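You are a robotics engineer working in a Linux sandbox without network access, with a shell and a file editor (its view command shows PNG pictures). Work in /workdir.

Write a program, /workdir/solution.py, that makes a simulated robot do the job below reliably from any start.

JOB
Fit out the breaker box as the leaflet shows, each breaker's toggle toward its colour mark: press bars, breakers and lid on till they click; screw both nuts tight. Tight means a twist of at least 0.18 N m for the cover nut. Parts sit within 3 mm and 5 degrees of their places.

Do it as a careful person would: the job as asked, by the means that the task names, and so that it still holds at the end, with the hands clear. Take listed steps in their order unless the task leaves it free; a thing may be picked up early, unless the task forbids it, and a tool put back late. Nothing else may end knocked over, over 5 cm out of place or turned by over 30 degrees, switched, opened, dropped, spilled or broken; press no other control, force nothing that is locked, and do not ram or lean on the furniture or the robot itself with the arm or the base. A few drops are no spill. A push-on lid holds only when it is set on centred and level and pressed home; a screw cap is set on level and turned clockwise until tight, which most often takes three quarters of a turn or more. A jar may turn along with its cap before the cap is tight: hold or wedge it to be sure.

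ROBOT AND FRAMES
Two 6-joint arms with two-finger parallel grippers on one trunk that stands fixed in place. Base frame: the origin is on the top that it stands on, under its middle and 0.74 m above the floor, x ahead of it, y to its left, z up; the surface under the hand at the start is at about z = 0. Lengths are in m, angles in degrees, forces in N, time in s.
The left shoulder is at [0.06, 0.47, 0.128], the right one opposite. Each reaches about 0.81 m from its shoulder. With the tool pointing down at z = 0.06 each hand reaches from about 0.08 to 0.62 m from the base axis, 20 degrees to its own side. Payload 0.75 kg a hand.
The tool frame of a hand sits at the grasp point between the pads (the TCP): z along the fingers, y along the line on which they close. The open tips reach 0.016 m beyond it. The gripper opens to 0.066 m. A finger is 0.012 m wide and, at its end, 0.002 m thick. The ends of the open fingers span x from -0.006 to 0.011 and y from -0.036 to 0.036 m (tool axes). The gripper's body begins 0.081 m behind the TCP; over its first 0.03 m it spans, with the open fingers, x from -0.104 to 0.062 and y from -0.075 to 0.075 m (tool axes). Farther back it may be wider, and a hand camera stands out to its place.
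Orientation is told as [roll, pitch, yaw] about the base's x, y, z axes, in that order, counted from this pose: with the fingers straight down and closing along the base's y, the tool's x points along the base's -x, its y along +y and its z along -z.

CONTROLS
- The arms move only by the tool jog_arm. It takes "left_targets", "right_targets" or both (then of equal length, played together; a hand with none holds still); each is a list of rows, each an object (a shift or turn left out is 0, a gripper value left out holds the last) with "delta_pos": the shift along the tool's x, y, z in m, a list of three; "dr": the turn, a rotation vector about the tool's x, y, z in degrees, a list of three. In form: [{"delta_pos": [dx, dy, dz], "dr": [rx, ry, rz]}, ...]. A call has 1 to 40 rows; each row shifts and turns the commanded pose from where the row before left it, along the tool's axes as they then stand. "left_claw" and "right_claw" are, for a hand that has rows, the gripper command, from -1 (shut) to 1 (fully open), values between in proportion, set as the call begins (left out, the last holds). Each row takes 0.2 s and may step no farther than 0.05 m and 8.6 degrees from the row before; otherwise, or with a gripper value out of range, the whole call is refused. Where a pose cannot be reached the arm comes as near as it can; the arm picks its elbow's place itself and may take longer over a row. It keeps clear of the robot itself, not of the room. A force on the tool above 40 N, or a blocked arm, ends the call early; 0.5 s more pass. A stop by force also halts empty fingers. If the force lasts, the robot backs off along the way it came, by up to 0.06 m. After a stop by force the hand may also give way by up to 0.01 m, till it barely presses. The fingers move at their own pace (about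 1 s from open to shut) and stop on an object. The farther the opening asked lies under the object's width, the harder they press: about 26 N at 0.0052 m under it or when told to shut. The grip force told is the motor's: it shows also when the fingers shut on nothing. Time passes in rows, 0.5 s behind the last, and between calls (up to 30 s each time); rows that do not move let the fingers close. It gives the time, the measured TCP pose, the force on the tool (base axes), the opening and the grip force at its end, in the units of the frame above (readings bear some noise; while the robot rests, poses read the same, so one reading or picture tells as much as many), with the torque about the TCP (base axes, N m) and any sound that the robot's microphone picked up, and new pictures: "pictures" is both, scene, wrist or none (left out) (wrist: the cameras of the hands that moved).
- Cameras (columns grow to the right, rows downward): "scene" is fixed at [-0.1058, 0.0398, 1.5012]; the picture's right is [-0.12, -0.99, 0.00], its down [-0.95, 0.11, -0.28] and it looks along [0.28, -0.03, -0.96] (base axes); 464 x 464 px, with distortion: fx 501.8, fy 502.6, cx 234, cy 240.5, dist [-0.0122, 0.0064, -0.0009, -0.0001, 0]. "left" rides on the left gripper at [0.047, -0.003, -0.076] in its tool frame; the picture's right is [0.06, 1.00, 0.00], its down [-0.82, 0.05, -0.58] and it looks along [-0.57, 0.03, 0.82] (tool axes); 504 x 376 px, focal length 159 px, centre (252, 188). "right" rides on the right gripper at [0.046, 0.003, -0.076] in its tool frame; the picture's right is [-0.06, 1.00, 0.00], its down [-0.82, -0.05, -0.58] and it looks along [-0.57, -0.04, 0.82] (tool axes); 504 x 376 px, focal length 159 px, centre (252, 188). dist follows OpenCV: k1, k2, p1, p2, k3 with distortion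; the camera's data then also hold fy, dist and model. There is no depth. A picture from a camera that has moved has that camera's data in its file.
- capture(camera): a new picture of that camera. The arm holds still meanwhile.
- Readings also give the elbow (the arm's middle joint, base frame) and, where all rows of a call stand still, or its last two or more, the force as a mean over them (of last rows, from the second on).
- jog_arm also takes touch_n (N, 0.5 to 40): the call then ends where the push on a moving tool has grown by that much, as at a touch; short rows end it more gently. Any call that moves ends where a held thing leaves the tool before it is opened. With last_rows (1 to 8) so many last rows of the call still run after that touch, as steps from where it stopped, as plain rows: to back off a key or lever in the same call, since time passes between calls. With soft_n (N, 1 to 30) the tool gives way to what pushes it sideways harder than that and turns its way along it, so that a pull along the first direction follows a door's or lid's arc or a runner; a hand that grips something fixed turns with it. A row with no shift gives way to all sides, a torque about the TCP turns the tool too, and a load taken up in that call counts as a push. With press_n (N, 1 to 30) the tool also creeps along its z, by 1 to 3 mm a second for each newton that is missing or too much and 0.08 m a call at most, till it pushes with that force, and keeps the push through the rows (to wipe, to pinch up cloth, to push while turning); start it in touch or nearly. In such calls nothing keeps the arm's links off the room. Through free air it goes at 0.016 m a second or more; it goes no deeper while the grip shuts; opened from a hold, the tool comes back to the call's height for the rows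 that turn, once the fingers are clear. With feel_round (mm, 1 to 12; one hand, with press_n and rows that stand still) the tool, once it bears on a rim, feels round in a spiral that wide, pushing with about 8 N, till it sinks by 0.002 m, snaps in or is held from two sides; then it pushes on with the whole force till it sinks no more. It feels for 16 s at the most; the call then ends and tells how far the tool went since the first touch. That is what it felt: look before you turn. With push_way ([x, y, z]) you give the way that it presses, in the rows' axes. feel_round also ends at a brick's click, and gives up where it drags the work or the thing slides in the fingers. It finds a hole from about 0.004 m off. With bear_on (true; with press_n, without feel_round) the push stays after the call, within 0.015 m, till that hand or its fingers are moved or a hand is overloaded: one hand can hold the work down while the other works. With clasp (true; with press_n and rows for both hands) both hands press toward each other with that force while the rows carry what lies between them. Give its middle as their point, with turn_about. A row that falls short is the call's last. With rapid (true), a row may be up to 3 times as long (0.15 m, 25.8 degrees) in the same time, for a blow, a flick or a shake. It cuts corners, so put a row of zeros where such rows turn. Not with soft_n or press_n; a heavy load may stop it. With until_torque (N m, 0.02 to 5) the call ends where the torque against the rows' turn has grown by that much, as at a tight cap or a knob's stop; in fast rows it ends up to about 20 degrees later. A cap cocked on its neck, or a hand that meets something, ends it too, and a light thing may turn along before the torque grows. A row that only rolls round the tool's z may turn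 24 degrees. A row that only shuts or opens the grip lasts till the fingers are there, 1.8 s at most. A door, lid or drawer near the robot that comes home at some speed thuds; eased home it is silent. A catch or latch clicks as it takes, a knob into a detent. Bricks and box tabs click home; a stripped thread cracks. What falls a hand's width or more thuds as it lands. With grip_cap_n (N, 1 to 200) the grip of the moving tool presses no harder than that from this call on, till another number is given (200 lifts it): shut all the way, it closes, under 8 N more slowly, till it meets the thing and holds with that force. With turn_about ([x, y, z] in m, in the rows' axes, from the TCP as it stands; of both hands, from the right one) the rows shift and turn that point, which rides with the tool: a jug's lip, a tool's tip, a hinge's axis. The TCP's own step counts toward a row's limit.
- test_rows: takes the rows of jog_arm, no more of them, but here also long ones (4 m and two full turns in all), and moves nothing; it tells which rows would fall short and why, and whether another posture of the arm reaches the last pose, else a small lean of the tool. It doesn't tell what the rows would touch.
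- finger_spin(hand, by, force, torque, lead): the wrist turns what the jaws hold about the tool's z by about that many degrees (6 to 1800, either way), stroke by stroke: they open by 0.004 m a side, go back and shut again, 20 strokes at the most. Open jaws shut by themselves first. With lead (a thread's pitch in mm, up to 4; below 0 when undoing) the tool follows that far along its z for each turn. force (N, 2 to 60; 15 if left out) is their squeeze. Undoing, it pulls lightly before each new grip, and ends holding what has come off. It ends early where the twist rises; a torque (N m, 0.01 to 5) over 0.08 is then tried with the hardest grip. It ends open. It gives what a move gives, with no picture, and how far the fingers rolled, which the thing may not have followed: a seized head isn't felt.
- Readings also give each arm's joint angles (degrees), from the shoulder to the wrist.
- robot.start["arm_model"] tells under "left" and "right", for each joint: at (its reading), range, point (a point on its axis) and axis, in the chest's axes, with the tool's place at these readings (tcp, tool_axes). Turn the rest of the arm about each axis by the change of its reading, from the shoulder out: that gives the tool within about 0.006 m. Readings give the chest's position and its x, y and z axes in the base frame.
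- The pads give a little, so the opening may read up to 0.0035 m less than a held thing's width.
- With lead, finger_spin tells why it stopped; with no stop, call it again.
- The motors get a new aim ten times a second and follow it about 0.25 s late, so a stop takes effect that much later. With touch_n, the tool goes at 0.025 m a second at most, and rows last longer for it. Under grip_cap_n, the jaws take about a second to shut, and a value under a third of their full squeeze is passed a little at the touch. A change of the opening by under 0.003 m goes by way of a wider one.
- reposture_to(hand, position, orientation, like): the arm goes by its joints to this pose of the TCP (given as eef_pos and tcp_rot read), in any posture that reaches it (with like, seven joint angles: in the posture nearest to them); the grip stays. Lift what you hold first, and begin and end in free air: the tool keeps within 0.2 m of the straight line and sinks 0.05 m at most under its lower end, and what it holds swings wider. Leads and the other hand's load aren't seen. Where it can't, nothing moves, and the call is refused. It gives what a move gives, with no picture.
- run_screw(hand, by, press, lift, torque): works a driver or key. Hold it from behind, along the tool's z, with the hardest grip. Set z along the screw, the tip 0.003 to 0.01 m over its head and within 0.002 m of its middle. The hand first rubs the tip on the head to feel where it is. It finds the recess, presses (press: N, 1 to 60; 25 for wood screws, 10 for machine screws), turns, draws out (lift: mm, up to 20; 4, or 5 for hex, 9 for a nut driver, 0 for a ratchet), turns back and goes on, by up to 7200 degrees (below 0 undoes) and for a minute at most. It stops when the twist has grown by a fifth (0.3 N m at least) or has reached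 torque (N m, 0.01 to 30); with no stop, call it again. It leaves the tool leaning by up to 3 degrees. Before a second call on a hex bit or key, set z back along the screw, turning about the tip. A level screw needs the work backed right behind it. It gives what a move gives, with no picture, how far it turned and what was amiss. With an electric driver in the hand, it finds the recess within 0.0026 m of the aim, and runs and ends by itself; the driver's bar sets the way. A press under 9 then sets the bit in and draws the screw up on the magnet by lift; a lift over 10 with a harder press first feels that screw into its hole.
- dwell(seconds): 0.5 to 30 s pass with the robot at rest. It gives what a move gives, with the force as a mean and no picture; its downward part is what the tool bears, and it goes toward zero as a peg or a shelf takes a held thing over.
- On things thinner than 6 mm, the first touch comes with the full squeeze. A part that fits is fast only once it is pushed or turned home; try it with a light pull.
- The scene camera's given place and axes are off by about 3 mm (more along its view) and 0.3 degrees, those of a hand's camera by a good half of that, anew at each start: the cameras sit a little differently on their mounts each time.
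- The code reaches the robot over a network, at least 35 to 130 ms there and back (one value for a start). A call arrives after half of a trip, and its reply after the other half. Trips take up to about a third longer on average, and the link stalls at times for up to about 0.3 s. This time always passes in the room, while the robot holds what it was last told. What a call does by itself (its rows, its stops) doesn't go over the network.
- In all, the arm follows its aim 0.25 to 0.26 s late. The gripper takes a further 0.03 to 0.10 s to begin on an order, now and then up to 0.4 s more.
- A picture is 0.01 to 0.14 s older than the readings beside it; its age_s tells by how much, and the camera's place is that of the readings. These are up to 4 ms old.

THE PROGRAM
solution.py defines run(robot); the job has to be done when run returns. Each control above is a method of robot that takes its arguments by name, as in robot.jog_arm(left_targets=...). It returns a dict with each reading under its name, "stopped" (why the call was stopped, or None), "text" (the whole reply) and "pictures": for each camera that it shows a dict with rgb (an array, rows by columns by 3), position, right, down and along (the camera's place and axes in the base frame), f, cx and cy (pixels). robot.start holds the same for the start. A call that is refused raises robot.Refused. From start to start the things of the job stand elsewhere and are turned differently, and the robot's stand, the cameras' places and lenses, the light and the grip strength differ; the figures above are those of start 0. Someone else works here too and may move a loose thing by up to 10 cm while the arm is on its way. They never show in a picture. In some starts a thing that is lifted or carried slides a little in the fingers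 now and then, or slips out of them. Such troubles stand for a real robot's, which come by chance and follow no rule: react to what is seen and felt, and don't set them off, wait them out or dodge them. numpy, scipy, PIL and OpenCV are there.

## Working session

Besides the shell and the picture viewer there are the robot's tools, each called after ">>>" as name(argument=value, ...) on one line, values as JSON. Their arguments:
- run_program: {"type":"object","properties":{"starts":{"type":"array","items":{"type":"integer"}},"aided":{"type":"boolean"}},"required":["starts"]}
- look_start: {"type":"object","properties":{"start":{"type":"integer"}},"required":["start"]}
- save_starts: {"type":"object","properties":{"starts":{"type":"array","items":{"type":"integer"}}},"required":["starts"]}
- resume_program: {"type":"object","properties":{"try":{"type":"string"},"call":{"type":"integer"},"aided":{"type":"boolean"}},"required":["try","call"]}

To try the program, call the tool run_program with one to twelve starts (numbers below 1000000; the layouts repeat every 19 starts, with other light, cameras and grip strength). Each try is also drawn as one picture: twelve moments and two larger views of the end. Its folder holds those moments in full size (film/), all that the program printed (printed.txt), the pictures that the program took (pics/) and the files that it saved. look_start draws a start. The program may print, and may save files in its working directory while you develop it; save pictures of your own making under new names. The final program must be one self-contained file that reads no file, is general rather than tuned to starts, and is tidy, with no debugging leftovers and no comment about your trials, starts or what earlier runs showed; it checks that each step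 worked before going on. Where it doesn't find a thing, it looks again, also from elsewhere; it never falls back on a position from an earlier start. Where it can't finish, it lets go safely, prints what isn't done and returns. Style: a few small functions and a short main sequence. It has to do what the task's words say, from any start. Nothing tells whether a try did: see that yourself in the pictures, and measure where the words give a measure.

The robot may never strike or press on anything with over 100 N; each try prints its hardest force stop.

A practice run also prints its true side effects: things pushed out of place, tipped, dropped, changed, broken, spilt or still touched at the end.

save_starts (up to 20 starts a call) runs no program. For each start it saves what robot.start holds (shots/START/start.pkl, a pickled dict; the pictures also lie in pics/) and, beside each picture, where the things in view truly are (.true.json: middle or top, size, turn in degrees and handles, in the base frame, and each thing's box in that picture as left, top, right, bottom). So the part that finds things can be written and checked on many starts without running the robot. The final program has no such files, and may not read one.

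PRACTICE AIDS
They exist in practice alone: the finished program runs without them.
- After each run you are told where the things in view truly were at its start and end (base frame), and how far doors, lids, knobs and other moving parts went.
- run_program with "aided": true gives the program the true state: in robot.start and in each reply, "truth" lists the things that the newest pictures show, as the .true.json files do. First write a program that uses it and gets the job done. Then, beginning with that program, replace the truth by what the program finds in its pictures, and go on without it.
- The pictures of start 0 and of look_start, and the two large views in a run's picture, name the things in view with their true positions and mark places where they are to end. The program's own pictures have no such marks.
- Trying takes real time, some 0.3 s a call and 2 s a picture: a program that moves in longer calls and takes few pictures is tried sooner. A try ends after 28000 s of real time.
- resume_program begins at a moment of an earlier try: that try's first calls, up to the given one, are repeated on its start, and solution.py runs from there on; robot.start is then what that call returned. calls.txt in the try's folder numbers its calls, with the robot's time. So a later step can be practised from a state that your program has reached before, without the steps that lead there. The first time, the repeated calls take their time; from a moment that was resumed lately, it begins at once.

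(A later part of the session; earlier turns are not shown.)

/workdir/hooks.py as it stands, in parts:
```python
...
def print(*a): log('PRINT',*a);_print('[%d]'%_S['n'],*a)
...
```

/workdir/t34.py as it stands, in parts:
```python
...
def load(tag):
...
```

```bash
cd /workdir; cat src/c_vision.py src/c2_search.py
```

```text
# ---------------------------------------------------------------- pictures

class View:
    """One picture with its camera; self.pose maps the camera's axes into the base frame."""

    def __init__(self, picture):
        axes = np.array([picture[k] for k in ("right", "down", "along")], float).T
        self.pose = pose(Rotation.from_matrix(axes).as_matrix(), picture["position"])
        self.focal = np.array([picture["f"], picture.get("fy", picture["f"])], float)
        self.centre = np.array([picture["cx"], picture["cy"]]) - 0.5
        self.rgb = np.asarray(picture["rgb"], np.float32)
        if picture.get("dist") is not None:
            K = np.array([[self.focal[0], 0, self.centre[0]], [0, self.focal[1], self.centre[1]], [0, 0, 1]])
            self.rgb = cv2.undistort(self.rgb, K, np.asarray(picture["dist"], float))
        self.size = np.array(self.rgb.shape[1::-1])
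        self.hidden = np.zeros(self.rgb.shape[:2], np.float32)

    def project(self, points):
        """Pixels and depths of points."""
        local = place(inv(self.pose), points)
        return local[..., :2] / np.maximum(local[..., 2:], 1e-4) * self.focal + self.centre, local[..., 2]

    def rays(self, uv):
        flat = (uv - self.centre) / self.focal
        return np.concatenate([flat, np.ones_like(flat[..., :1])], -1) @ self.pose[:3, :3].T

    def at_height(self, uv, z):
        rays = self.rays(np.asarray(uv, float))
        return self.pose[:3, 3] + rays * (z - self.pose[2, 3]) / np.minimum(rays[..., 2:], -1e-3)

    def inside(self, uv, margin=0):
        return np.all((uv >= margin) & (uv <= self.size - 1 - margin), -1)


def sample(image, uv):
    uv = np.asarray(uv, np.float32)
    return cv2.remap(image, uv[..., 0], uv[..., 1], cv2.INTER_LINEAR, borderMode=cv2.BORDER_REPLICATE)


def cast(view, bodies, uv):
    """Colour, depth and index of the body that each pixel sees; bodies are (shape, pose) pairs."""
    flat = uv.reshape(-1, 2)
    rays, (u, v) = view.rays(flat), flat.T.copy()
    depth, owner = np.full(len(flat), 9.0), np.full(len(flat), -1)
    colour = np.tile(WOOD, (len(flat), 1)).astype(np.float32)
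    for index, (shape, T) in enumerate(bodies):
        eye = place(inv(T), view.pose[:3, 3])
        for solid in shape.solids:
            corners, far = view.project(place(T, solid.corners))
            if far.max() < 0.005:
                continue
            (u0, v0), (u1, v1) = (corners.min(0), corners.max(0)) if far.min() > 0.005 else ((-1e9,) * 2, (1e9,) * 2)
            near = np.flatnonzero((u >= u0) & (u <= u1) & (v >= v0) & (v <= v1))
            if not len(near):
                continue
            normals = solid.normals @ T[:3, :3].T
            slope = normals @ rays[near].T + 1e-12
            reach = (solid.offsets - solid.normals @ eye)[:, None] / slope
            entries = np.where(slope < 0, reach, -9.0)
            entry = entries.max(0)
            hit = (entry < np.where(slope > 0, reach, 9.0).min(0)) & (entry > 0) & (entry < depth[near])
            shaded = solid.colours * (SIDE_LIGHT + (1 - SIDE_LIGHT) * normals[:, 2:])
            depth[near[hit]], owner[near[hit]] = entry[hit], index
            colour[near[hit]] = shaded[entries[:, hit].argmax(0)]
    shape = uv.shape[:-1]
    return colour.reshape(*shape, 3), depth.reshape(shape), owner.reshape(shape)


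# ---------------------------------------------------------------- matching a shape's edges with a picture

STEP, HALF = 0.5, 7  # an edge's profile: its spacing in pixels, and its points on either side
CHANNELS = np.array([[0.5, 0.65, 0.35], [0.75, -0.75, 0.0], [0.3, 0.3, -0.6]], np.float32).T


def edge_points(view, bodies, spacing):
    """Points along the bodies' edges, evenly spread in the picture, with the edges' directions."""
    ends = np.concatenate([place(T, shape.edges) for shape, T in bodies])
    lengths = np.linalg.norm(ends[:, 1] - ends[:, 0], axis=1)
    counts = np.ceil(lengths / MM).astype(int)
    edge = np.repeat(np.arange(len(ends)), counts)
    share = (np.arange(len(edge)) - np.repeat(np.cumsum(counts) - counts, counts) + 0.5) / counts[edge]
    along = (ends[:, 1] - ends[:, 0])[edge]
    points = ends[edge, 0] + share[:, None] * along
    uv, depth = view.project(points)
    tangent = view.project(points + 0.01 * along / counts[edge, None])[0] - uv
    seen = view.inside(uv, 3) & (depth > 0.02)
    travelled = np.cumsum(100 * np.linalg.norm(tangent, axis=1) * seen) // spacing
    keep = np.flatnonzero(np.diff(travelled, prepend=0) > 0)
    return points[keep], unit(tangent[keep]) @ [[0, 1], [-1, 0]]


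def edge_matches(view, bodies, others, reach, scale=1.0, spacing=3.0):
    """For points on the visible edges: how well the picture agrees at each shift across the edge."""
    points, normal = edge_points(view, bodies, spacing * scale)
    if len(points):
        uv, depth = view.project(points)
        colour, seen, _ = cast(view, bodies + others, uv[:, None] + normal[:, None] * [[-0.3], [0.3]])
        keep = (seen.max(1) > depth - 0.7 * MM) & (np.abs(colour[:, 0] - colour[:, 1]).sum(1) > 30)
        keep &= sample(view.hidden, uv[None])[0] == 0
        points, normal = points[keep], normal[keep]
    if len(points) < 4:
        return None
    uv = view.project(points)[0]

    def across(count, step=STEP):
        return uv[:, None] + normal[:, None] * (np.arange(-count, count + 1) * step * scale)[:, None]

    drawn = cast(view, bodies + others, across(2 * HALF + 6, STEP / 2) + normal[:, None] * STEP * scale / 4)[0]
    drawn = cv2.GaussianBlur(drawn @ CHANNELS, (13, 1), 3.0)
    expected = (drawn[:, 7:-4:2] + drawn[:, 8:-3:2] - drawn[:, 3:-8:2] - drawn[:, 4:-7:2]) / 2
    image = view.rgb if scale == 1 else cv2.GaussianBlur(view.rgb, (0, 0), 0.7 * np.sqrt(scale ** 2 - 1))
    shifts = int(np.ceil(reach / (STEP * scale)))
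    line, sideways = across(HALF + shifts + 1), (normal @ [[0, 1], [-1, 0]])[:, None] * scale
    real = sum(sample(image, line + k * sideways) for k in (-1, 0, 1)) @ CHANNELS / 3
    real = real[:, 2:] - real[:, :-2]
    real[sample(view.hidden, line[:, 1:-1]) > 0] = 0
    window = np.hanning(2 * HALF + 3)[1:-1].astype(np.float32)
    slid = np.lib.stride_tricks.sliding_window_view(real, 2 * HALF + 1, axis=1)
    agreement = np.einsum("nsck,nkc->ns", slid, expected * window[:, None])
    energy = np.lib.stride_tricks.sliding_window_view((real ** 2).sum(2), 2 * HALF + 1, axis=1) @ window
    agreement /= np.sqrt((energy + EDGE_NOISE) * ((expected ** 2).sum(2) @ window + 1)[:, None])
    return points, normal / (STEP * scale), np.maximum(agreement, 0) ** 2


EDGE_NOISE = 500.0


def pixel_rates(view, points, normal, origin):
    """How far each point moves across its edge for a shift of its body and a turn about origin."""
    uv, depth = view.project(points)
    local = np.c_[normal * view.focal, -(normal * (uv - view.centre)).sum(1)] / depth[:, None]
    rates = local @ view.pose[:3, :3].T
    return np.c_[rates, np.cross(points - origin, rates)]


def read_curves(curves, shifts):
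    """The curves' values at the shifts (trials by points), zero beyond their ends."""
    padded = np.pad(curves, ((0, 0), (1, 1)))
    return padded[np.arange(len(curves)), np.clip(np.rint(shifts + padded.shape[1] // 2), 0, padded.shape[1] - 1).astype(int)]


def peaks_near(curves, shifts, width):
    """Each curve's best peak near its shift: place and height."""
    middle, rows = curves.shape[1] // 2, np.arange(len(curves))
    offsets = np.arange(1, curves.shape[1] - 1) - middle
    is_peak = (curves[:, 1:-1] >= curves[:, :-2]) & (curves[:, 1:-1] > curves[:, 2:])
    best = (curves[:, 1:-1] * is_peak * np.exp(-0.5 * ((offsets - shifts[:, None]) / width) ** 2)).argmax(1)
    left, top, right = (curves[rows, best + k] for k in range(3))
    return offsets[best] + 0.5 * (right - left) / np.maximum(2 * top - left - right, 1e-6), top * is_peak[rows, best]


def spread(shifts_mm, turns_deg):
    """The covariance of a pose with these standard errors (one number or three for each)."""
    return np.diag(np.r_[np.ones(3) * shifts_mm * MM, np.radians(np.ones(3) * turns_deg)] ** 2)


def best_step(curves, rates, prior, rng):
    """Search the likely pose steps for the one at which most edges agree with the picture."""
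    weight, mean, cov = np.linalg.inv(prior), np.zeros(6), prior
    for width in (3.0, 2.0, 1.5, 1.0, 0.5):
        steps = np.r_[[mean], mean + rng.standard_normal((700, 6)) @ np.linalg.cholesky(cov).T]
        smooth = cv2.GaussianBlur(curves, (13, 1), width)
        merit = read_curves(smooth, steps @ rates.T).mean(1) - 0.002 * ((steps @ weight) * steps).sum(1)
        best = steps[np.argsort(-merit)[:20]]
        mean, cov = best[:4].mean(0), np.cov(best.T) + 0.03 * cov
    return mean


class Fit:
    """The pose of a group of bodies in a picture, found from a guess with covariance prior.

    bodies are (shape, pose in the group's frame); others hide them or lie behind them.
    score is the mean agreement of the visible edges, from 0 to 1."""

    def __init__(self, view, bodies, guess, prior, others=(), passes=((8, 1.0), (3, 1.0), (2, 1.0))):
        self.pose, self.cov, self.score, self.count = guess, prior, 0.0, 0
        self.evidence = np.zeros((6, 6))
        rng, weight = np.random.default_rng(0), np.linalg.inv(prior)
        for reach, scale in passes:
            found = edge_matches(view, [(s, self.pose @ T) for s, T in bodies], list(others), reach, scale)
            if found is None:
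                self.score, self.count = 0.0, 0
                return
            points, normal, curves = found
            rates, gone = pixel_rates(view, points, normal, self.pose[:3, 3]), step_between(guess, self.pose)
            step = best_step(curves, rates, self.cov_to_search(prior, rates, reach / scale), rng) if reach > 3 else np.zeros(6)
            for width in (2.5, 1.8, 1.2, 1.0):
                peak, height = peaks_near(curves, rates @ step, width)
                trust = height ** 2 * np.exp(-0.5 * ((peak - rates @ step) / width) ** 2)
                self.evidence = (rates.T * trust) @ rates / (2.0 + 0.03 * trust.sum())
                pull = rates.T @ (trust * peak) / (2.0 + 0.03 * trust.sum())
                step = np.linalg.solve(self.evidence + weight, pull - weight @ gone)
            self.pose, self.cov = nudged(self.pose, step), np.linalg.inv(self.evidence + weight)
            self.score, self.count = read_curves(curves, (rates @ step)[None]).mean(), len(points)

    @staticmethod
    def cov_to_search(prior, rates, reach):
        return np.linalg.inv(np.linalg.inv(prior) + rates.T @ rates / len(rates) / (reach / STEP / 1.5) ** 2)


# ---------------------------------------------------------------- searching the table for a shape

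TABLE = np.array([[0.06, -0.76], [0.68, 0.76]])  # corners of the area that is searched


def clearness(view, points, hidden):
    """How well a picture shows these points: near, from above and not hidden."""
    uv, depth = view.project(points)
    way = view.pose[:3, 3] - points
    distance = np.linalg.norm(way, axis=-1)
    free = (1 - sample(hidden, uv)) * view.inside(uv, 2) * (depth > 0.02)
    return free * (way[..., 2] / distance) ** 6 * (view.focal[0] * MM / distance) ** 2


def silhouettes(view, bodies):
    """The pixels that the fingers or the bodies take up."""
    mask = np.zeros_like(view.hidden)
    for shape, T in bodies:
        for solid in shape.solids:
            uv, depth = view.project(place(T, np.linspace(solid.edges[:, 0], solid.edges[:, 1], 12).reshape(-1, 3)))
            if depth.max() > 0.02:
                cv2.fillConvexPoly(mask, cv2.convexHull(uv[depth > 0.005].clip(-9000, 9000).round().astype(np.int32)), 1)
    return np.maximum(view.hidden, cv2.dilate(mask, np.ones((3, 3))))


def slopes(image):
    """An image's colour slopes along both axes, scaled to about one at every clear edge."""
    smooth = cv2.GaussianBlur(image[..., :3] @ CHANNELS, (0, 0), 0.8)
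    both = np.dstack([cv2.Sobel(smooth, -1, 1, 0), cv2.Sobel(smooth, -1, 0, 1)]) / 8
    return both / np.sqrt(cv2.GaussianBlur((both ** 2).sum(2), (0, 0), 1) + 12)[..., None]


def rarity(view, mask):
    """How rare each pixel's colour is in the picture, from 0 to 1: small parts stand out by that."""
    logs = np.log(cv2.GaussianBlur(view.rgb, (0, 0), 1) + 15) @ CHANNELS * [3, 22, 22] + [-10, 20, 20]
    bins = logs.clip(0, 39).astype(int) @ [1600, 40, 1]
    counts = gaussian_filter(np.bincount(bins.ravel(), 1 - mask.ravel(), 40 ** 3).reshape(40, 40, 40), 0.8)
    return np.float32(1 / (1 + (counts.ravel()[bins] / 60) ** 2))


def layer(views, masks, cell, height):
    """The slopes and the rarity of what lies at this height, pieced together from the pictures; rows run along x."""
    grid = np.stack(np.meshgrid(*(np.arange(*ends, cell) for ends in TABLE.T), [height], indexing="ij"), -1)[:, :, 0]
    total, weights = 0, 3e-3
    for view, mask in zip(views, masks):
        weight = cv2.erode(clearness(view, grid, mask), np.ones((3, 3))).astype(np.float32)[..., None]
        image = sample(np.dstack([cv2.GaussianBlur(view.rgb, (0, 0), 0.25 * cell / MM), rarity(view, mask)]), view.project(grid)[0])
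        total, weights = total + weight * np.dstack([slopes(image), image[..., 3]]), weights + weight
    return total / weights


def portrait(shape, rest, half, cell):
    """The shape's colours and footprint from straight above, and the height of the top at or beside each cell."""
    size, eye = 2 * int(half / cell) + 1, 5.0
    view = View(dict(right=(0, 1, 0), down=(1, 0, 0), along=-UP, position=eye * UP, f=3 * eye / cell,
                     cx=1.5 * size, cy=1.5 * size, rgb=np.zeros((1, 1, 3))))
    colours, depth, owner = cast(view, [(shape, rest)], np.dstack(np.meshgrid(*[np.arange(3.0 * size)] * 2)))
    colours[owner < 0] = np.mean([MAT, MAT, MAT, WOOD], 0)
    heights = cv2.dilate(np.where(owner < 0, 0, eye - depth), np.ones((11, 11)))[1::3, 1::3]
    image = np.dstack([colours, owner == 0])
    return cv2.resize(image, (size, size), interpolation=cv2.INTER_AREA), np.round(heights / 0.012) * 0.012


def likely_poses(views, masks, shape, rest, yaws, count):
    """Where, outside the masks, the shape best matches the pictures, lying as rest says."""
    radius = np.linalg.norm(place(rest, shape.edges)[..., :2], axis=-1).max()
    cell = np.clip(radius / 16, 2 * MM, 3 * MM) if radius < 0.1 else 5 * MM
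    colours, heights = portrait(shape, rest, radius + 4 * cell, cell)
    edges = np.linalg.norm(slopes(colours), axis=2)
    layers = {h: layer(views, masks, cell, h) for h in np.unique(heights) if edges[heights == h].sum() > 0.2 * edges.sum()}
    best, best_yaw, middle = -1, 0, [len(colours) // 2] * 2
    for yaw in np.arange(0, yaws, 130 * cell / radius):
        turning = cv2.getRotationMatrix2D(middle, yaw, 1)
        turned = cv2.warpAffine(colours, turning, heights.shape, borderMode=cv2.BORDER_REPLICATE)
        level = cv2.warpAffine(heights, turning, heights.shape, flags=cv2.INTER_NEAREST)
        outline, footprint = slopes(turned), turned[..., 3] * (radius < 0.04) / turned[..., 3].sum()
        pattern = np.dstack([outline / (outline ** 2)[np.isin(level, list(layers))].sum(), 0.5 * footprint])
        match = sum(cv2.matchTemplate(image[..., k], pattern[..., k] * (level == h)[..., None], cv2.TM_CCORR)
                    for h, image in layers.items() for k in (slice(3), slice(3, 7)))
        best, best_yaw = np.maximum(best, match), np.where(match > best, yaw, best_yaw)
    peaks = np.argwhere((best == cv2.dilate(best, np.ones((9, 9)))) & (best > 0.15))
    peaks = peaks[np.argsort(-best[tuple(peaks.T)])[:count]]
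    return [shift(*TABLE[0] + cell * (peak + middle)) @ turn(z=best_yaw[tuple(peak)]) @ rest for peak in peaks]


def hue_error(view, shape, T, others):
    """How far the picture's hues on the body are from the body's own."""
    uv = view.project(place(T, shape.edges.reshape(-1, 3)))[0].clip(0, view.size - 1)
    uv = np.dstack(np.meshgrid(*np.linspace(uv.min(0), uv.max(0), 50).T))
    colours, _, owner = cast(view, [(shape, T)] + others, uv)
    own = (owner == 0) & (sample(view.hidden, uv) == 0)
    return np.linalg.norm(unit(sample(view.rgb, uv)[own] + 20) - unit(colours[own] + 20), axis=1).mean() if own.any() else 1.0
```

```bash
cd /workdir; cat src/e_arm.py; cat hooks.py; cat dev.py
```

```text
# ---------------------------------------------------------------- an arm that learns its own errors

# What is learnt: joint offsets, joint slack, sag of shoulder and elbow, camera mount, place of the base.
OFFSETS, SLACK, SAG, MOUNT, BASE = slice(0, 6), slice(6, 12), slice(12, 14), slice(14, 20), slice(20, 23)
DOUBT = np.r_[np.radians([2, 1.5, 2, 3, 3, 3, .05, .06, .12, .1, .12, .15, .5, .5]),
              [1.3 * MM] * 3, np.radians([.25] * 3), 7 * MM, 7 * MM, 1 * MM]
SLIDING = np.r_[np.radians(0.03), np.zeros(19), MM, MM, 0.3 * MM]  # how the errors change as the box slides by 1 mm
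FINGER = MM * np.array([(11, 0, 14), (0.5, 0, 14), (11, 2.5, 14), (0.5, 2.5, 14), (-21, 7, -62), (-21, 24, -62),
                        (20, 5, -42), (20, 22, -42)])
KNUCKLE = MM * np.array([(x, y, z) for x, z in ((21, -42), (28, -47), (29, -62), (20, -80), (-16, -80), (-16, -62))
                         for y in (7, 25)])
FULL_GAP = 0.066
GIVE = np.radians([0.1, 0.2, 0.1, 0.6, 0.6, 0.6])  # how far each joint yields to 1 N m


class Mishap(Exception):
    """Something did not go as it should."""


class Arm:
    """Poses are true tool poses in the frame in which the box is known."""

    def __init__(self, robot, name, sounds):
        start = robot.start
        self.robot, self.name, self.sounds = robot, name, sounds
        self.load, self.hold, self.width = None, None, 0.0  # the thing held, its pose in the tool's frame, its width
        self.shoulder = np.add(start["arm_model"][name]["point"][1], start["chest position"])
        self.side = np.sign(self.shoulder[1])
        self.errors, self.doubt = np.zeros(len(DOUBT)), np.diag(DOUBT ** 2)
        self.play = np.zeros(6)  # how far each joint's command lies beyond its reading in free air
        self.strain = np.zeros(6)  # and how much farther while the tool pushes
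        self.mount = shift(46.5 * MM, -2.9 * MM * self.side, -75.4 * MM) @ turn(-35.1, 0, 90 - 3.45 * self.side)
        self.read(start)

    def read(self, reply):
        self.reply, self.gap = reply, reply[self.name + "_finger_gap"]
        self.sounds.append(reply.get("heard") or "")
        read = shift(*reply[self.name + "_eef_pos"]) @ turn(*reply[self.name + "_tcp_rot"]) @ DOWN
        self.q = joints_for(self.shoulder, read)

    # -- calibration

    @staticmethod
    def joint_errors(q, errors):
        levers = np.array([0.6 * np.sin(q[1] + 0.2) + 0.4 * np.cos(q[1] + q[2]), np.cos(q[1] + q[2])]) - 0.8
        return errors[OFFSETS] + errors[SLACK] + np.r_[0, errors[SAG] * levers, 0, 0, 0]

    def tool(self, errors=None):
        errors = self.errors if errors is None else errors
        return chain(self.shoulder + errors[BASE], self.q + self.joint_errors(self.q, errors))[-1]

    def camera(self, errors=None):
        errors = self.errors if errors is None else errors
        return self.tool(errors) @ nudged(self.mount, errors[MOUNT])

    def joints(self, T):
        """The readings at which the tool truly is at T."""
        q = joints_for(self.shoulder + self.errors[BASE], T)
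        return q - self.joint_errors(q - self.errors[OFFSETS], self.errors)

    def look(self):
        reply = self.robot.capture(camera=self.name)
        self.sounds.append(reply.get("heard") or "")
        return self.aim(View(reply["pictures"][self.name]))

    def aim(self, view):
        """Give a picture the camera's pose and blank out the fingers."""
        view.pose, view.hidden = self.camera(), np.zeros_like(view.hidden)
        for side, piece in itertools.product((-1, 1), (FINGER, KNUCKLE)):
            uv, _ = view.project(place(self.tool(), (piece + [0, self.gap / 2, 0]) * [1, side, 1]))
            cv2.fillConvexPoly(view.hidden, cv2.convexHull(uv.clip(-3000, 3000).round().astype(np.int32)), 1)
        view.hidden = cv2.dilate(view.hidden, np.ones((7, 7)))
        return view

    def sight_rates(self, origin):
        """How a fixed frame seems to move, in this camera's picture, for each error of the arm."""
        camera = self.camera()
        return np.array([step_between(origin, camera @ inv(self.camera(self.errors + d)) @ origin)
                         for d in np.eye(len(DOUBT)) * 1e-5]).T / 1e-5

    def learn(self, rates, step, cov):
        """Kalman update from the posterior (step, cov) of a fit whose prior came from these rates."""
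        prior = rates @ self.doubt @ rates.T
        gain = self.doubt @ rates.T @ np.linalg.inv(prior)
        self.errors = self.errors + gain @ step
        self.doubt = self.doubt - gain @ (prior - cov) @ gain.T

    def forget_slack(self, moved):
        kept = np.ones(len(DOUBT))
        kept[SLACK] = np.exp(-np.degrees(np.abs(moved).max()) / 25)
        self.errors = self.errors * kept
        self.doubt = self.doubt * np.outer(kept, kept) + np.diag((1 - kept ** 2) * DOUBT ** 2)

    # -- motion

    def play_limits(self, q):
        """The play at which each joint starts to move backward, and forward, against its friction."""
        radius = np.hypot(*chain(np.zeros(3), q)[4][:2, 3])
        return (np.radians([-0.15, 0.35 - 4.9 * radius, -0.5, -0.15, -0.3, -0.2]),
                np.radians([0.15, 0.15, 0.5, 0.15, 0.25, 0.2]))

    def jog(self, commands, touching=False, gap=None, **options):
        """Send commanded poses as rows and keep track of the play; only a touching move may be stopped."""
        before, rows = self.q, [inv(A) @ B for A, B in zip([self.command()] + commands, commands)]
        if gap is not None:
            options[self.name + "_claw"] = float(np.clip(2 * gap / FULL_GAP - 1, -1, 1))
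        options[self.name + "_targets"] = [
            {"delta_pos": D[:3, 3].round(7).tolist(),
             "dr": Rotation.from_matrix(D[:3, :3]).as_rotvec(degrees=True).round(5).tolist()} for D in rows]
        self.read(self.robot.jog_arm(**options))
        stopped, beyond = self.reply["stopped"], joints_for(self.shoulder, commands[-1]) - self.q
        self.play = np.clip(beyond, *self.play_limits(self.q)) * (not stopped)
        self.strain = (beyond - self.play) * (touching and not stopped)
        self.forget_slack(self.q - before)
        if self.load and not self.holds():
            raise Mishap(f"the {self.load.kind.name} is no longer held as it was")
        if stopped and not touching:
            raise Mishap(stopped)
        return stopped

    def command(self):
        return chain(self.shoulder, self.q + self.play + self.strain)[-1]

    def commands_along(self, poses, pushes):
        """Commanded poses that take the tool through these poses while it pushes down with these forces."""
        q, play, commands = self.q, self.play, []
        for T, push in zip(poses, pushes):
            goal = self.joints(T)
            backward, forward = self.play_limits(goal)
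            share = np.clip(np.abs(goal - q) / np.radians(0.1), 0, 1)
            q, play = goal, play + share * (np.where(goal > q, forward, backward) - play)
            commands.append(chain(self.shoulder, q + play - push * GIVE * jacobian(self.shoulder, q)[2])[-1])
        return commands

    def follow(self, poses, rest=0, pushes=0.0, **options):
        commands = []
        for command in self.commands_along(poses, np.ones(len(poses)) * pushes):
            commands += line(commands[-1] if commands else self.command(), command, 0.048, 8.4)
        commands += commands[-1:] * rest
        while len(commands) > 40:
            self.jog(commands[:36], **options)
            commands = line(self.command(), commands[36], 0.048, 8.4) + commands[37:]
        return self.jog(commands, **options)

    def move(self, T, step=0.03, **options):
        return self.follow(line(self.tool(), T, step, 7), **options)

    def settle(self, T, within=0.5 * MM, tries=6, tilt=0.6):
        """Creep up on T until the readings say that the tool is there, or a little below."""
        tolerance = np.r_[within, within, 2 * MM, np.radians([tilt] * 3)]
        for _ in range(tries):
            short = T[2, 3] - self.tool()[2, 3]
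            aim = raised(T, -short) if 0 < short < 4 * MM else T
            error = step_between(self.tool(), aim) / tolerance
            if np.abs(error).max() < 1:
                return True
            rates = jacobian(self.shoulder, self.q) / tolerance[:, None]
            steps = np.linalg.solve(rates.T @ rates + np.eye(6) / np.radians(0.3) ** 2, rates.T @ error)
            self.follow([nudged(self.tool(), rates @ steps * tolerance)] if np.abs(error).max() < 3 else [aim])
        return False

    def relax(self):
        """Stop pushing, without leaving the place."""
        self.jog(line(self.command(), chain(self.shoulder, self.q + self.play / 2)[-1], 0.02, 4))

    def nod(self, height, push=0.0):
        """Push down at a height, or without a push rise to it, by the shoulder alone: that drags nothing sideways."""
        lever, q = jacobian(self.shoulder, self.q)[2, 1], self.q + self.play + self.strain
        q[1] = self.q[1] + (height - self.tool()[2, 3]) / lever + self.play_limits(self.q)[push > 0][1] - push * GIVE[1] * lever
        commands = line(self.command(), chain(self.shoulder, q)[-1], 0.003 if push else 0.008, 3)
        self.jog(commands + commands[-1:], touching=push > 0)

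    def roll(self, angle, step, **options):
        """Turn the wrist alone; positive is clockwise from above."""
        turns = np.linspace(0, angle, int(abs(angle) / step) + 2)[1:]
        return self.jog([self.command() @ turn(z=a) for a in turns], **options)

    def grip(self, gap):
        self.jog([self.command()] * 3, touching=True, gap=gap)

    def holds(self):
        return min(-5 * MM, -0.15 * self.width) < self.gap + MM - self.width < 3.5 * MM and self.gap > 2 * MM

    def carrying(self, T):
        """The tool's pose at which the thing held is at T."""
        return T @ inv(self.hold)

    def crossing(self, A, B):
        """A way from A to B round the shoulder, on which the wrist rolls the way that its range allows."""
        ends = []
        for P in (A, B):
            (x, y, z), q = P[:3, 3] - self.shoulder, np.degrees(self.joints(P))
            lean = unit(np.cross(-UP, P[:3, 2])) * np.arccos(np.clip(-P[2, 2], -1, 1))
            yaw = heading(nudged(P, np.r_[0, 0, 0, -lean]) @ inv(DOWN))
            ends.append(np.r_[np.hypot(x, y), np.arctan2(y, x), z, lean, yaw + 360 * np.round((q[0] - q[5] - yaw) / 360)])
        change = ends[1] - ends[0]
        length = np.linalg.norm(change[:3] * [1, (ends[0][0] + ends[1][0]) / 2, 1])
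        count = int(max(length / 0.03, np.hypot(np.degrees(np.linalg.norm(change[3:6])), change[6]) / 7)) + 1
        return [nudged(turn(z=yaw) @ DOWN, np.r_[self.shoulder + [r * np.cos(a), r * np.sin(a), z], lean])
                for r, a, z, *lean, yaw in np.linspace(*ends, count + 1)]

    def stretch(self, T):
        return np.linalg.norm(T[:3, 3] - HAND * T[:3, 2] - self.shoulder)

    def within_reach(self, T, limit=0.59):
        """T, leant away from the shoulder as far as it takes to reach it."""
        axis = unit(np.cross(T[:3, 2], T[:3, 3] - self.shoulder))
        for _ in range(45):
            if self.stretch(T) <= limit:
                break
            T = nudged(T, np.r_[0, 0, 0, np.radians(1) * axis])
        return T


def line(A, B, step, angle):
    """Poses from A (left out) to B, no farther apart than step and angle."""
    distance, turned = apart(A, B)
    count = int(max(distance / step, turned / angle)) + 1
    return [nudged(A, step_between(A, B) * (k + 1) / count) for k in range(count)]
# ---- dev hooks
import pickle,time,traceback,os,sys
np.set_printoptions(suppress=True,linewidth=250,precision=2)
_L=open('log.txt','a',buffering=1);_S=dict(n=0,clock=0.,depth=0,truth=[],looks=[],bench=None,pic=0,t0=time.process_time())
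def log(*a):
    _L.write('[%d %.0f] '%(_S['n'],_S['clock'])+' '*_S['depth']+' '.join(map(str,a))+'\n')
_print=print
def print(*a): log('PRINT',*a);_print('[%d]'%_S['n'],*a)
_NAMES={'earth terminal bar':BARS[0],'neutral terminal bar':BARS[1],'main breaker block':MAIN,'twenty amp breaker':BREAKERS[BLUE],'ten amp breaker':BREAKERS[RED],'sixteen amp breaker':BREAKERS[YELLOW],'busbar comb':COMB,'breaker box cover':COVER,'cover nut':NUT,'window lid':LID}
def _f(s): return '%s %s'%((s[:3]*1e3).round(1),np.degrees(s[3:]).round(1))
def _p(T): return '%s yaw %.1f tilt %.1f'%((T[:3,3]*1e3).round(1),heading(T),np.degrees(np.arccos(np.clip(abs(T[2,2]),0,1))))
def _tr(th):
    c=place(th.pose,[0,0,th.kind.shape.high[2]/2]);L=[t for t in _S['truth'] if _NAMES.get(t['name']) is th.kind]
    if not L: return ''
    t=min(L,key=lambda t:np.linalg.norm(c-t['centre']));return '| true-est %s yaw %.0f tilt %.0f'%(((t['centre']-c)*1e3).round(1),(t['yaw']+90+180)%360-180,t['tilt'])
def _snap(b):
    sh={id(v):k for k,v in globals().items() if isinstance(v,Shape)}
    return dict(sounds=list(b.sounds),miscount=b.miscount,box=b.box,surveys=b.surveys,busy=b.busy and b.busy.name,fixed=[(sh[id(s)],T) for s,T in b.fixed],
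      things=[{**t.__dict__,'kind':KINDS.index(t.kind),'step':t.step and STEPS.index(t.step)} for t in b.things],
      arms=[{**{k:v for k,v in a.__dict__.items() if k not in('robot','sounds','reply')},'load':a.load and b.things.index(a.load)} for a in b.arms],n=_S['n'],clock=_S['clock'])
def _restore(b,d):
    b.sounds[:]=d.get('sounds',['snap']*sum(t['step'] is not None and KINDS[t['kind']].button is not None for t in d['things']));b.miscount=d.get('miscount',0);b.box,b.surveys=d['box'],d['surveys'];b.fixed=[(globals()[k],T) for k,T in d['fixed']];b.things=[]
    for t in d['things']:
        th=Thing(KINDS[t['kind']],t['pose']);th.__dict__.update({**t,'kind':th.kind,'step':None if t['step'] is None else STEPS[t['step']]});b.things.append(th)
    for a,s in zip(b.arms,d['arms']): a.__dict__.update({**s,'load':None if s['load'] is None else b.things[s['load']]})
    b.busy=next((a for a in b.arms if a.name==d['busy']),None)
class _Proxy:
    def __init__(s,r): s.r=r;s.start=r.start;s.Refused=r.Refused
    def __getattr__(s,name):
        def call(**k):
            if _S['clock']>_S.get('cap',2000): raise RuntimeError('dev cap')
            if _S['clock']-_S.get('tstep',0)>700: _S['tstep']=_S['clock'];raise TimeoutError('dev step cap')
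            _S['n']+=1;r=getattr(s.r,name)(**k);_S['clock']=r.get('clock',_S['clock'])
            if r.get('truth'): _S['truth']=r['truth']
            if name=='capture': _S['pic']+=1
            else:
                h='left' if 'left_targets' in k or k.get('hand')=='left' else 'right'
                log('.',name[:3],h[0],len(k.get(h+'_targets',[])),{a:b for a,b in k.items() if 'targets' not in a} or '',(np.array(r[h+'_eef_pos'])*1e3).round(1),'F',np.array(r[h+'_ft_force']).round(0),'Tz',r[h+'_torque'][2],'gap %.1f'%(r[h+'_finger_gap']*1e3),*(['HEARD',r['heard']] if r.get('heard') else []),*(['STOPPED',r['stopped']] if r.get('stopped') else []))
            return r
        return call
def _wrap(owner,name,pre=None,post=None):
    f=owner[name] if isinstance(owner,dict) else getattr(owner,name)
    def g(*a,**k):
        if pre is not False: log('>',name,pre(*a,**k) if pre else '')
        _S['depth']+=1;t=time.process_time()
        try: r=f(*a,**k)
        except Mishap as e: log('!!',name,e);raise
        finally: _S['depth']-=1
        if post: log('<',name,post(r,*a,**k),'cpu %.1f'%(time.process_time()-t))
        return r
    if isinstance(owner,dict): owner[name]=g
    else: setattr(owner,name,g)
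_fi=Fit.__init__
def _fit(s,*a,**k): _fi(s,*a,**k);_S['fit']=s
Fit.__init__=_fit
_bi=Bench.__init__
def _binit(s,*a): _bi(s,*a);_S['bench']=s
Bench.__init__=_binit
_look=Arm.look
def _lk(s):
    v=_look(s);_S['looks'].append(dict(_snap(_S['bench']),pic=_S['pic'],arm=s.name,pose=v.pose,truth=_S['truth']));log('look pic',_S['pic'],s.name,_p(s.tool()));return v
Arm.look=_lk
_G=globals();_M=[]
_jog=Arm.jog
def _jg(s,commands,touching=False,**k):
    m=dict(n=_S['n']+1,arm=s.name,q0=s.q,play0=s.play,strain0=s.strain,cmd=np.array([joints_for(s.shoulder,c) for c in commands[-3:]]),rows=len(commands),touch=touching,load=s.load and s.load.kind.name,goal=_S.pop('goal',None),by=sys._getframe(2).f_code.co_name)
    try: return _jog(s,commands,touching,**k)
    finally: m['q1']=s.q;m['stop']=s.reply['stopped'];_M.append(m)
Arm.jog=_jg
_ca=Arm.commands_along
def _cal(s,poses,pushes): _S['goal']=s.joints(poses[-1]);return _ca(s,poses,pushes)
Arm.commands_along=_cal
def _stock(r,b,*a): return 'missing %s\n'%[k.name for k in KINDS if b.missing(k)]+'\n'.join('      STOCK %s %s %s'%(t.kind.name,_p(t.pose),_tr(t)) for t in b.things if not t.step)
_idf=identify
def identify(v,m,kind,g,o):
    r=_idf(v,m,kind,g,o)
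    if r[0]>.1: log('ident',kind.name,'%.2f'%r[0],_p(r[1]))
    return r
_wrap(Bench,'find_box',None,lambda r,b:_p(b.box))
_wrap(Bench,'calibrate',None,lambda r,b,a:'')
_sb=Bench.sight_box
def _sight(b,arm,view):
    T=arm.tool();r=_sb(b,arm,view);log('sight',r,'%.2f n%d'%(_S['fit'].score,_S['fit'].count),_f(step_between(T,arm.tool())));return r
Bench.sight_box=_sight
_wrap(Bench,'take_stock',lambda b,near=None:near,_stock)
_wrap(Bench,'search',False,lambda r,b,v:[k.name for k in KINDS if b.missing(k)])
_wrap(Arm,'settle',False,lambda r,a,T,*x,**k:'%s %s'%(r,_f(step_between(T,a.tool()))))
_wrap(_G,'plan',False,lambda m,*a:'%s %s cost %.1f lean %.0f w %.0f final %s from %s to %s'%(m.thing.kind.name,m.arm.name,m.cost,np.degrees(np.arccos(-m.grip.tool[2,2])),m.grip.width*1e3,m.final,_p(m.start),_p(m.end)))
_rf=refit
def refit(b,v,th,prior):
    T=th.pose;r=_rf(b,v,th,prior);log('refit',th.kind.name,'%.2f (%.2f)'%(r,_S['fit'].score),_f(step_between(T,th.pose)),_tr(th));return r
_wrap(_G,'check_hold',False,lambda r,b,a,v,m:'m%.2f slid %.1f far %.2f %s'%(m,r*1e3,_S['fit'].score,(b.bodies(),_tr(a.load))[1]))
_wrap(_G,'pick_up',None,lambda r,*a:r)
_wrap(_G,'sink',False,lambda r,b,a,aim,*x:'h %.1f off %s'%(r*1e3,_f(step_between(aim,a.tool()@a.hold))))
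_wrap(_G,'insert',None,lambda r,*a:r)
_wrap(_G,'look_at_seat',None,lambda T,b,a,th,*x,**k:'%.2f %s %s'%(_S['fit'].score,_f(step_between(th.pose,T)),_tr(th)))
_wrap(_G,'twist',False,lambda r,*a:r)
for _k in('set_down','let_go','take_aim','get_clear','screw_down'): _wrap(_G,_k)
_wrap(_G,'press',lambda b,t,p:'%s y%.0f push %d'%(t.kind.name,t.step.seat[1,3]*1e3,p))
_ins=insert
def insert(b,arm,step,goal):
    k=STEPS.index(step)
    if k in _S.get('drops',()):
        _S['drops'].remove(k);P=b.route(arm,arm.carrying(raised(shift(y=step.lane)@goal,step.kind.shape.high[2]+.012)));u=_S['rng'].random();n=int(u*len(P))
        if n: arm.follow(P[:n])
        log('DROP',step.kind.name,'at %.2f'%u,_p(arm.tool()@arm.hold));load,arm.load=arm.load,None
        arm.follow(P[n:n+2],gap=arm.width+.005,touching=True);arm.grip(0);arm.load=load
        raise Mishap('test drop')
    return _ins(b,arm,step,goal)
_ds=do_step
def do_step(b,step):
    k=STEPS.index(step);_S['tstep']=_S['clock'];log('==== STEP',k,step.kind.name,'open',b.open_latches(),'cpu %.0f'%(time.process_time()-_S['t0']));pickle.dump(_snap(b),open('ck%d.pkl'%k,'wb'))
    try: _ds(b,step)
    except (Mishap,TimeoutError) as e:
        if 'drops' not in _S: raise
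        print('SKIP',k,e)
        with contextlib.suppress(Mishap): get_clear(b)
_run=run
def run(robot):
    try:
        if os.path.exists('/workdir/resume.txt'):
            f,*rest=open('/workdir/resume.txt').read().split();d=pickle.load(open(f,'rb'));k=int(f.split('ck')[-1][:-4]);_S['n']=d['n']
            Bench.find_box=lambda b:_restore(b,d);Bench.calibrate=lambda b,a:None;ts=Bench.take_stock
            def once(b,*a): Bench.take_stock=ts
            Bench.take_stock=once;ds=_G['do_step'];last=int(rest[0]) if rest else 99
            _G['do_step']=lambda b,s:ds(b,s) if k<=STEPS.index(s)<=last else None
        if os.path.exists('/workdir/drops.txt'):
            seed,*odds=map(float,open('/workdir/drops.txt').read().split());_S['cap']=3500
            _S['rng']=np.random.default_rng(int(seed+np.sum(robot.start['pictures']['scene']['position'])*1e4)%100000);_S['drops']=[k for k,p in enumerate(odds) if _S['rng'].random()<p];log('DROPS',_S['drops'])
        _run(_Proxy(robot));log('==== END cpu %.0f'%(time.process_time()-_S['t0']))
    except Exception:
        log('CRASH',traceback.format_exc());_print(traceback.format_exc()[-600:])
    finally: pickle.dump(_S['looks'],open('looks.pkl','wb'));pickle.dump(_M,open('moves.pkl','wb'))
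import pickle,json,time,glob,sys,os
exec(open('/workdir/core.py').read())
from PIL import Image
np.set_printoptions(suppress=True,linewidth=200,precision=2)
NAMES={'earth terminal bar':BARS[0],'neutral terminal bar':BARS[1],'main breaker block':MAIN,'twenty amp breaker':BREAKERS[BLUE],'ten amp breaker':BREAKERS[RED],'sixteen amp breaker':BREAKERS[YELLOW],'busbar comb':COMB,'breaker box cover':COVER,'cover nut':NUT,'window lid':LID}
def fmt(s): return '%s %s'%((s[:3]*1e3).round(1),np.degrees(s[3:]).round(1))
def tpose(t):
    k=NAMES[t['name']];R=turn(z=t['yaw']+90)
    if t['tilt']>60: R=R@k.fallen@(turn(z=180) if k is MAIN else HERE)
    return shift(*t['centre'])@R@shift(z=-t['size'][2]/2)
def asview(d):
    v=View.__new__(View);v.__dict__.update(d);v.rgb=v.rgb.astype(np.float32);v.hidden=v.hidden.astype(np.float32);return v
def pack(v):
    d=dict(v.__dict__);d['rgb']=d['rgb'].astype(np.uint8);d['hidden']=d['hidden'].astype(np.uint8);return d
_s=open('/workdir/dv.py').read();exec(_s[_s.index('def overlay'):_s.index('def relocate')])
class Fake:
    def __init__(s,n): s.start=pickle.load(open(f'/workdir/shots/{n}/start.pkl','rb'))
def fixed_for(b,box,leaf=0.):
    b.box=box;floor=raised(box,-BOARD_TOP)
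    b.fixed=[(BOX,box),(BOARD,box),(HOLDER,box@shift(.195)),(LEAFLET,floor@shift(.263,leaf)),(BRACKETS,box),(WALLS,shift(*floor[:2,3])),(STAND,HERE),*((ARM_BASE,shift(*a.shoulder[:2])) for a in b.arms)]
def truth_of(n):
    T=[t for c in('scene','left','right') for t in json.load(open(f'/workdir/shots/{n}/pics/000_{c}.true.json'))['things']]
    for f in glob.glob(f'/workdir/runs/015_start{n}/survey.pkl'): T+=pickle.load(open(f,'rb'))['truth']
    out=[]
    for t in T:
        if not any(o['name']==t['name'] and np.linalg.norm(np.subtract(o['centre'],t['centre']))<.01 for o in out): out.append(t)
    return out
_h=open('/workdir/hooks.py').read();exec(_h[_h.index('def _restore'):_h.index('class _Proxy')])
def look_of(run,pic):
    """bench, arm, view as they were at that picture of a run folder"""
    run=run if '/' in run else 'runs/'+run
    d=next(l for l in pickle.load(open(run+'/looks.pkl','rb')) if l['pic']==pic)
    f=[f for f in sorted(glob.glob(run+'/pics/*.png'),key=lambda f:int(os.path.basename(f).split('_')[0])) if not os.path.basename(f).startswith('000')][pic-1]
    b=Bench(Fake(0));_restore(b,d);a=next(a for a in b.arms if a.name==d['arm']);assert a.name in f,f
    j=json.load(open(f[:-4]+'.json'));j['rgb']=np.array(Image.open(f).convert('RGB'));b.truth=d['truth'];b.file=f
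    return b,a,a.aim(View(j))
def state_of(run,k):
    b=Bench(Fake(0));_restore(b,pickle.load(open(f'runs/{run}/ck{k}.pkl','rb')));return b
```

```bash
cd /workdir; cat t64.py; cat dv.py | head -40; cat ed.py; cat lg.py; cat ov.sh; ls runs | tail -20
```

```text
from dev import *
def crop(run,pic,name,half=40,k=6):
    b,a,v=look_of(run,pic)
    ts=[t for t in b.truth if t['name']==name]
    out=[]
    for t in ts:
        if t['tilt']>20:
            uv,d=v.project(np.array(t['centre']));u,w=uv.round().astype(int)
            im=np.pad(v.rgb,((half,half),(half,half),(0,0)))[w:w+2*half,u:u+2*half]
            if im.shape[:2]==(2*half,2*half): out.append((d,cv2.resize(im[::-1,::-1].clip(0,255).astype(np.uint8),None,fx=k/1.5,fy=k/1.5,interpolation=cv2.INTER_CUBIC),t['tilt'],pic))
    return out
rows=[]
for run,name,lo,hi in (('024_start40','cover nut',690,800),('024_start38','cover nut',850,1143),('024_start42','earth terminal bar',82,233)):
    L=pickle.load(open(f'runs/{run}/looks.pkl','rb'));c=[]
    for l in L:
        if lo<=l['n']<=hi:
            for t in l['truth']:
                if t['name']==name and t['tilt']>20: c.append((np.linalg.norm(l['pose'][:3,3]-t['centre']),l['pic']))
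    ims=[]
    for d,p in sorted(c):
        if len(ims)<4:
            for o in crop(run,p,name): ims.append(o[1]);print(run,p,round(d,3),o[2])
    rows.append(np.hstack(ims[:4]))
Image.fromarray(np.vstack(rows)).save('v/a.png')
import pickle,json,time,glob
for f in ['a_geom','b_solid','c_vision','d_shapes']: exec(open(f'/workdir/src/{f}.py').read())
exec(open('/workdir/models_dev.py').read())
from PIL import Image
np.set_printoptions(suppress=True,linewidth=200,precision=2)
SH={'left':np.array([.06,.47,.128]),'right':np.array([.06,-.47,.128])}
def reading(r,h): return shift(*r[h+'_eef_pos'])@turn(*r[h+'_tcp_rot'])@DOWN
def darkmask(v):
    m=(cv2.blur(v.rgb.max(2),(3,3))<70).astype(np.uint8);m=cv2.morphologyEx(m,cv2.MORPH_OPEN,np.ones((5,5)))
    n,l=cv2.connectedComponents(m);keep=[k for k in set(l[-1]) if k>0]
    v.hidden=cv2.dilate(np.isin(l,keep).astype(np.float32),np.ones((7,7)));return v
def overlay(v,bodies,others=(),S=3,crop=None,rot=True,dots=True):
    im=cv2.resize(v.rgb,None,fx=S,fy=S,interpolation=cv2.INTER_CUBIC).clip(0,255).astype(np.uint8)
    f=edge_matches(v,list(bodies),list(others),2,1.,2.)
    if f is not None:
        uv=v.project(f[0])[0]
        for (a,b),c in zip((uv+.5)*S,f[2][:,f[2].shape[1]//2]):
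            if dots: im[int(b)-1:int(b)+1,int(a)-1:int(a)+1]=(0,255,0) if c>.4 else (255,0,255)
        if crop=='auto': crop=(*np.maximum(uv.min(0)-12,0).astype(int),*(uv.max(0)+12).astype(int))
    if crop and crop!='auto': im=im[crop[1]*S:crop[3]*S,crop[0]*S:crop[2]*S]
    return im[::-1,::-1] if rot else im
def render(v,bodies):
    uv=np.stack(np.meshgrid(np.arange(v.size[0]),np.arange(v.size[1])),-1).astype(float)
    return cast(v,bodies,uv)[0].clip(0,255).astype(np.uint8)
def sheet(ims,out='v/a.png',W=1800):
    x=y=h=0;pos=[]
    for m in ims:
        if x+m.shape[1]>W and x:x=0;y+=h+4;h=0
        pos.append((x,y));x+=m.shape[1]+4;h=max(h,m.shape[0])
    S=Image.new('RGB',(max(p[0]+m.shape[1] for p,m in zip(pos,ims)),y+h))
    for p,m in zip(pos,ims):S.paste(Image.fromarray(np.ascontiguousarray(m)),p)
    S.save(out)
def relocate(v,T_fit,T_true): v.pose=T_true@inv(T_fit)@v.pose
def calib(mk,P,items,free,iters=4,reach=(4,3,2,2,2,2),sd=3.,pose_prior=spread(20,10),verbose=True):
    """items: list of [view, pose, others]; mk(P)->Shape"""
    P=dict(P)
    for it in range(iters):
        S=mk(P);E=S.edges;dE=[(mk({**P,k:P[k]+.01}).edges-E)/.01 for k in free];n=len(free)
        H=np.eye(n)/sd**2;g=np.zeros(n);parts=[];sc=[]
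        for item in items:
def sub(f,*pairs):
    s=open('src/'+f+'.py').read()
    for a,b in zip(pairs[::2],pairs[1::2]):
        assert s.count(a)==1,(f,a,s.count(a))
        s=s.replace(a,b)
    open('src/'+f+'.py','w').write(s)
def cut(f,a,b,new):
    s=open('src/'+f+'.py').read();i=s.index(a);j=s.index(b,i) if b else len(s)
    open('src/'+f+'.py','w').write(s[:i]+new+s[j:])
import sys,re
run,a,b=sys.argv[1],int(sys.argv[2]),int(sys.argv[3]);keep=sys.argv[4] if len(sys.argv)>4 else '';drop=sys.argv[5] if len(sys.argv)>5 else '$^'
n=0
for l in open(f'runs/{run}/log.txt'):
    m=re.match(r'\[(\d+) ',l)
    if m: n=int(m.group(1))
    if a<=n<=b and re.search(keep,l) and not re.search(drop,l):
        l=re.sub(r' cpu 0\.\d','',l.rstrip());l=re.sub(r"'grip_cap_n'",'cap',l);l=re.sub(r"'(left|right)_claw': (-?\d\.\d\d?)\d*",r'claw \2',l);l=re.sub(r' +',' ',l).replace('[ ','[').replace(' ]',']').replace('. jog ','').replace('. ',' ').replace('.]',']')
        print(l[:200])
python3 lg.py $1 ${2:-0} ${3:-9999} 'STEP|PRINT|HEARD|> press|plan|END' | sed -e 's/ F \[.*HEARD/ /' -e 's/ from .*//' -e 's/==== //' -e 's/\] \(l\|r\) [0-9]* .*\]  /] /' | cut -c1-75 | paste -sd'|' | sed 's/|\(\[[0-9 ]*\] STEP\)/\n\1/g'
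021_start20
021_start25
021_start29
021_start30
022_start20
022_start27
022_start33
022_start34
023_start22
023_start23
023_start26
023_start32
023_start35
023_start37
023_start52
023_start53
024_start38
024_start39
024_start40
024_start42
```

```bash
cd /workdir; python3 - <<'E'
import json
for t in json.load(open('shots/0/pics/000_scene.true.json'))['things']: print(t)
E
```

```text
{'name': 'busbar comb', 'centre': [0.46, -0.025, 0.024], 'size': [0.162, 0.006, 0.025], 'yaw': -90.0, 'tilt': 0, 'foot_top_z': [0.011, 0.036], 'box': [209, 197, 261, 205]}
{'name': 'breaker box cover', 'centre': [0.341, 0.36, 0.045], 'size': [0.29, 0.17, 0.072], 'yaw': -10.0, 'tilt': 0, 'foot_top_z': [0.009, 0.082], 'box': [75, 200, 148, 301]}
{'name': 'earth terminal bar', 'centre': [0.416, -0.047, 0.021], 'size': [0.056, 0.012, 0.024], 'yaw': -117.0, 'tilt': 0, 'foot_top_z': [0.009, 0.033], 'box': [235, 209, 252, 219]}
{'name': 'neutral terminal bar', 'centre': [0.405, 0.057, 0.021], 'size': [0.056, 0.012, 0.024], 'yaw': 18.0, 'tilt': 0, 'foot_top_z': [0.009, 0.033], 'box': [205, 212, 216, 230]}
{'name': 'main breaker block', 'centre': [0.459, -0.467, 0.043], 'size': [0.036, 0.09, 0.074], 'yaw': -11.0, 'tilt': 8, 'foot_top_z': [0.0, 0.086], 'box': [356, 177, 371, 191]}
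{'name': 'twenty amp breaker', 'centre': [0.395, -0.24, 0.046], 'size': [0.018, 0.09, 0.074], 'yaw': -90.0, 'tilt': 0, 'foot_top_z': [0.009, 0.083], 'box': [300, 196, 312, 229]}
{'name': 'ten amp breaker', 'centre': [0.25, -0.36, 0.046], 'size': [0.018, 0.09, 0.074], 'yaw': -90.0, 'tilt': 0, 'foot_top_z': [0.009, 0.083], 'box': [346, 236, 360, 269]}
{'name': 'sixteen amp breaker', 'centre': [0.25, -0.24, 0.046], 'size': [0.018, 0.09, 0.074], 'yaw': -90.0, 'tilt': 0, 'foot_top_z': [0.009, 0.083], 'box': [307, 240, 320, 273]}
{'name': 'sixteen amp breaker', 'centre': [0.395, -0.36, 0.046], 'size': [0.018, 0.09, 0.074], 'yaw': -90.0, 'tilt': 0, 'foot_top_z': [0.009, 0.083], 'box': [337, 192, 351, 225]}
{'name': 'twenty amp breaker', 'centre': [0.25, -0.42, 0.046], 'size': [0.018, 0.09, 0.074], 'yaw': -90.0, 'tilt': 0, 'foot_top_z': [0.009, 0.083], 'box': [365, 234, 380, 267]}
{'name': 'ten amp breaker', 'centre': [0.395, -0.3, 0.046], 'size': [0.018, 0.09, 0.074], 'yaw': -90.0, 'tilt': 0, 'foot_top_z': [0.009, 0.083], 'box': [319, 194, 331, 226]}
{'name': 'sixteen amp breaker', 'centre': [0.25, -0.3, 0.046], 'size': [0.018, 0.09, 0.074], 'yaw': -90.0, 'tilt': 0, 'foot_top_z': [0.009, 0.083], 'box': [326, 239, 340, 272]}
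{'name': 'cover nut', 'centre': [0.485, -0.225, 0.019], 'size': [0.026, 0.026, 0.02], 'yaw': -66.0, 'tilt': 0, 'foot_top_z': [0.009, 0.029], 'box': [292, 183, 300, 192]}
{'name': 'cover nut', 'centre': [0.169, -0.26, 0.019], 'size': [0.026, 0.026, 0.02], 'yaw': 153.0, 'tilt': 0, 'foot_top_z': [0.009, 0.029], 'box': [320, 279, 329, 288]}
{'name': 'window lid', 'centre': [0.384, 0.186, 0.021], 'size': [0.178, 0.059, 0.023], 'yaw': -9.0, 'tilt': 0, 'foot_top_z': [0.009, 0.032], 'box': [158, 205, 182, 262]}
{'name': 'breaker box back', 'centre': [0.265, -0.025, 0.052], 'size': [0.29, 0.17, 0.086], 'yaw': -90.0, 'tilt': 0, 'foot_top_z': [0.009, 0.095], 'box': [192, 230, 294, 295]}
```

```bash
cd /workdir; python3 t64.py; sed -n 40,80p dv.py
```

```text
024_start40 227 0.1 90
024_start40 186 0.118 90
024_start40 226 0.122 90
024_start40 190 0.132 90
024_start38 349 0.198 140
024_start38 226 0.208 140
024_start38 265 0.209 140
024_start38 285 0.212 140
024_start42 38 0.158 91
024_start42 44 0.207 91
024_start42 39 0.209 91
024_start42 50 0.225 91
        for item in items:
            v,T,oth=item[:3];f=edge_matches(v,[(S,T)],list(oth),reach[it],1.,2.)
            if f is None: parts.append(None);continue
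            pts,nr,cur=f;loc=place(inv(T),pts);d=E[:,1]-E[:,0]
            t=np.clip(((loc[:,None]-E[None,:,0])*d).sum(2)/(d*d).sum(1),0,1)
            k=np.linalg.norm(E[None,:,0]+t[...,None]*d-loc[:,None],axis=2).argmin(1);t=t[np.arange(len(k)),k][:,None]
            J=pixel_rates(v,pts,nr,T[:3,3]);A=np.array([(((D[k,0]*(1-t)+D[k,1]*t)@T[:3,:3].T)*J[:,:3]).sum(1) for D in dE]).T
            pk,h=peaks_near(cur,np.zeros(len(k)),reach[it]*1.2);w=h**2*np.exp(-.5*(pk/reach[it]/1.2)**2)/10
            pp=item[3] if len(item)>3 else pose_prior
            Hp=np.linalg.inv((J.T*w)@J+np.linalg.inv(pp));C=(J.T*w)@A;b=J.T@(w*pk)
            H+=(A.T*w)@A-C.T@Hp@C;g+=A.T@(w*pk)-C.T@Hp@b;parts.append((Hp,C,b));sc.append(cur[:,cur.shape[1]//2].mean())
        x=np.linalg.solve(H,g)
        for k,dx in zip(free,x):P[k]+=dx
        for item,p in zip(items,parts):
            if p:item[1]=nudged(item[1],p[0]@(p[2]-p[1]@x))
    if verbose:print('score',np.array(sc));print(', '.join('%s=%.2f(%.2f)'%(k,P[k],s) for k,s in zip(free,np.sqrt(np.diag(np.linalg.inv(H))))))
    return P
def asview(d):
    v=View.__new__(View);v.__dict__.update(d);return v
```

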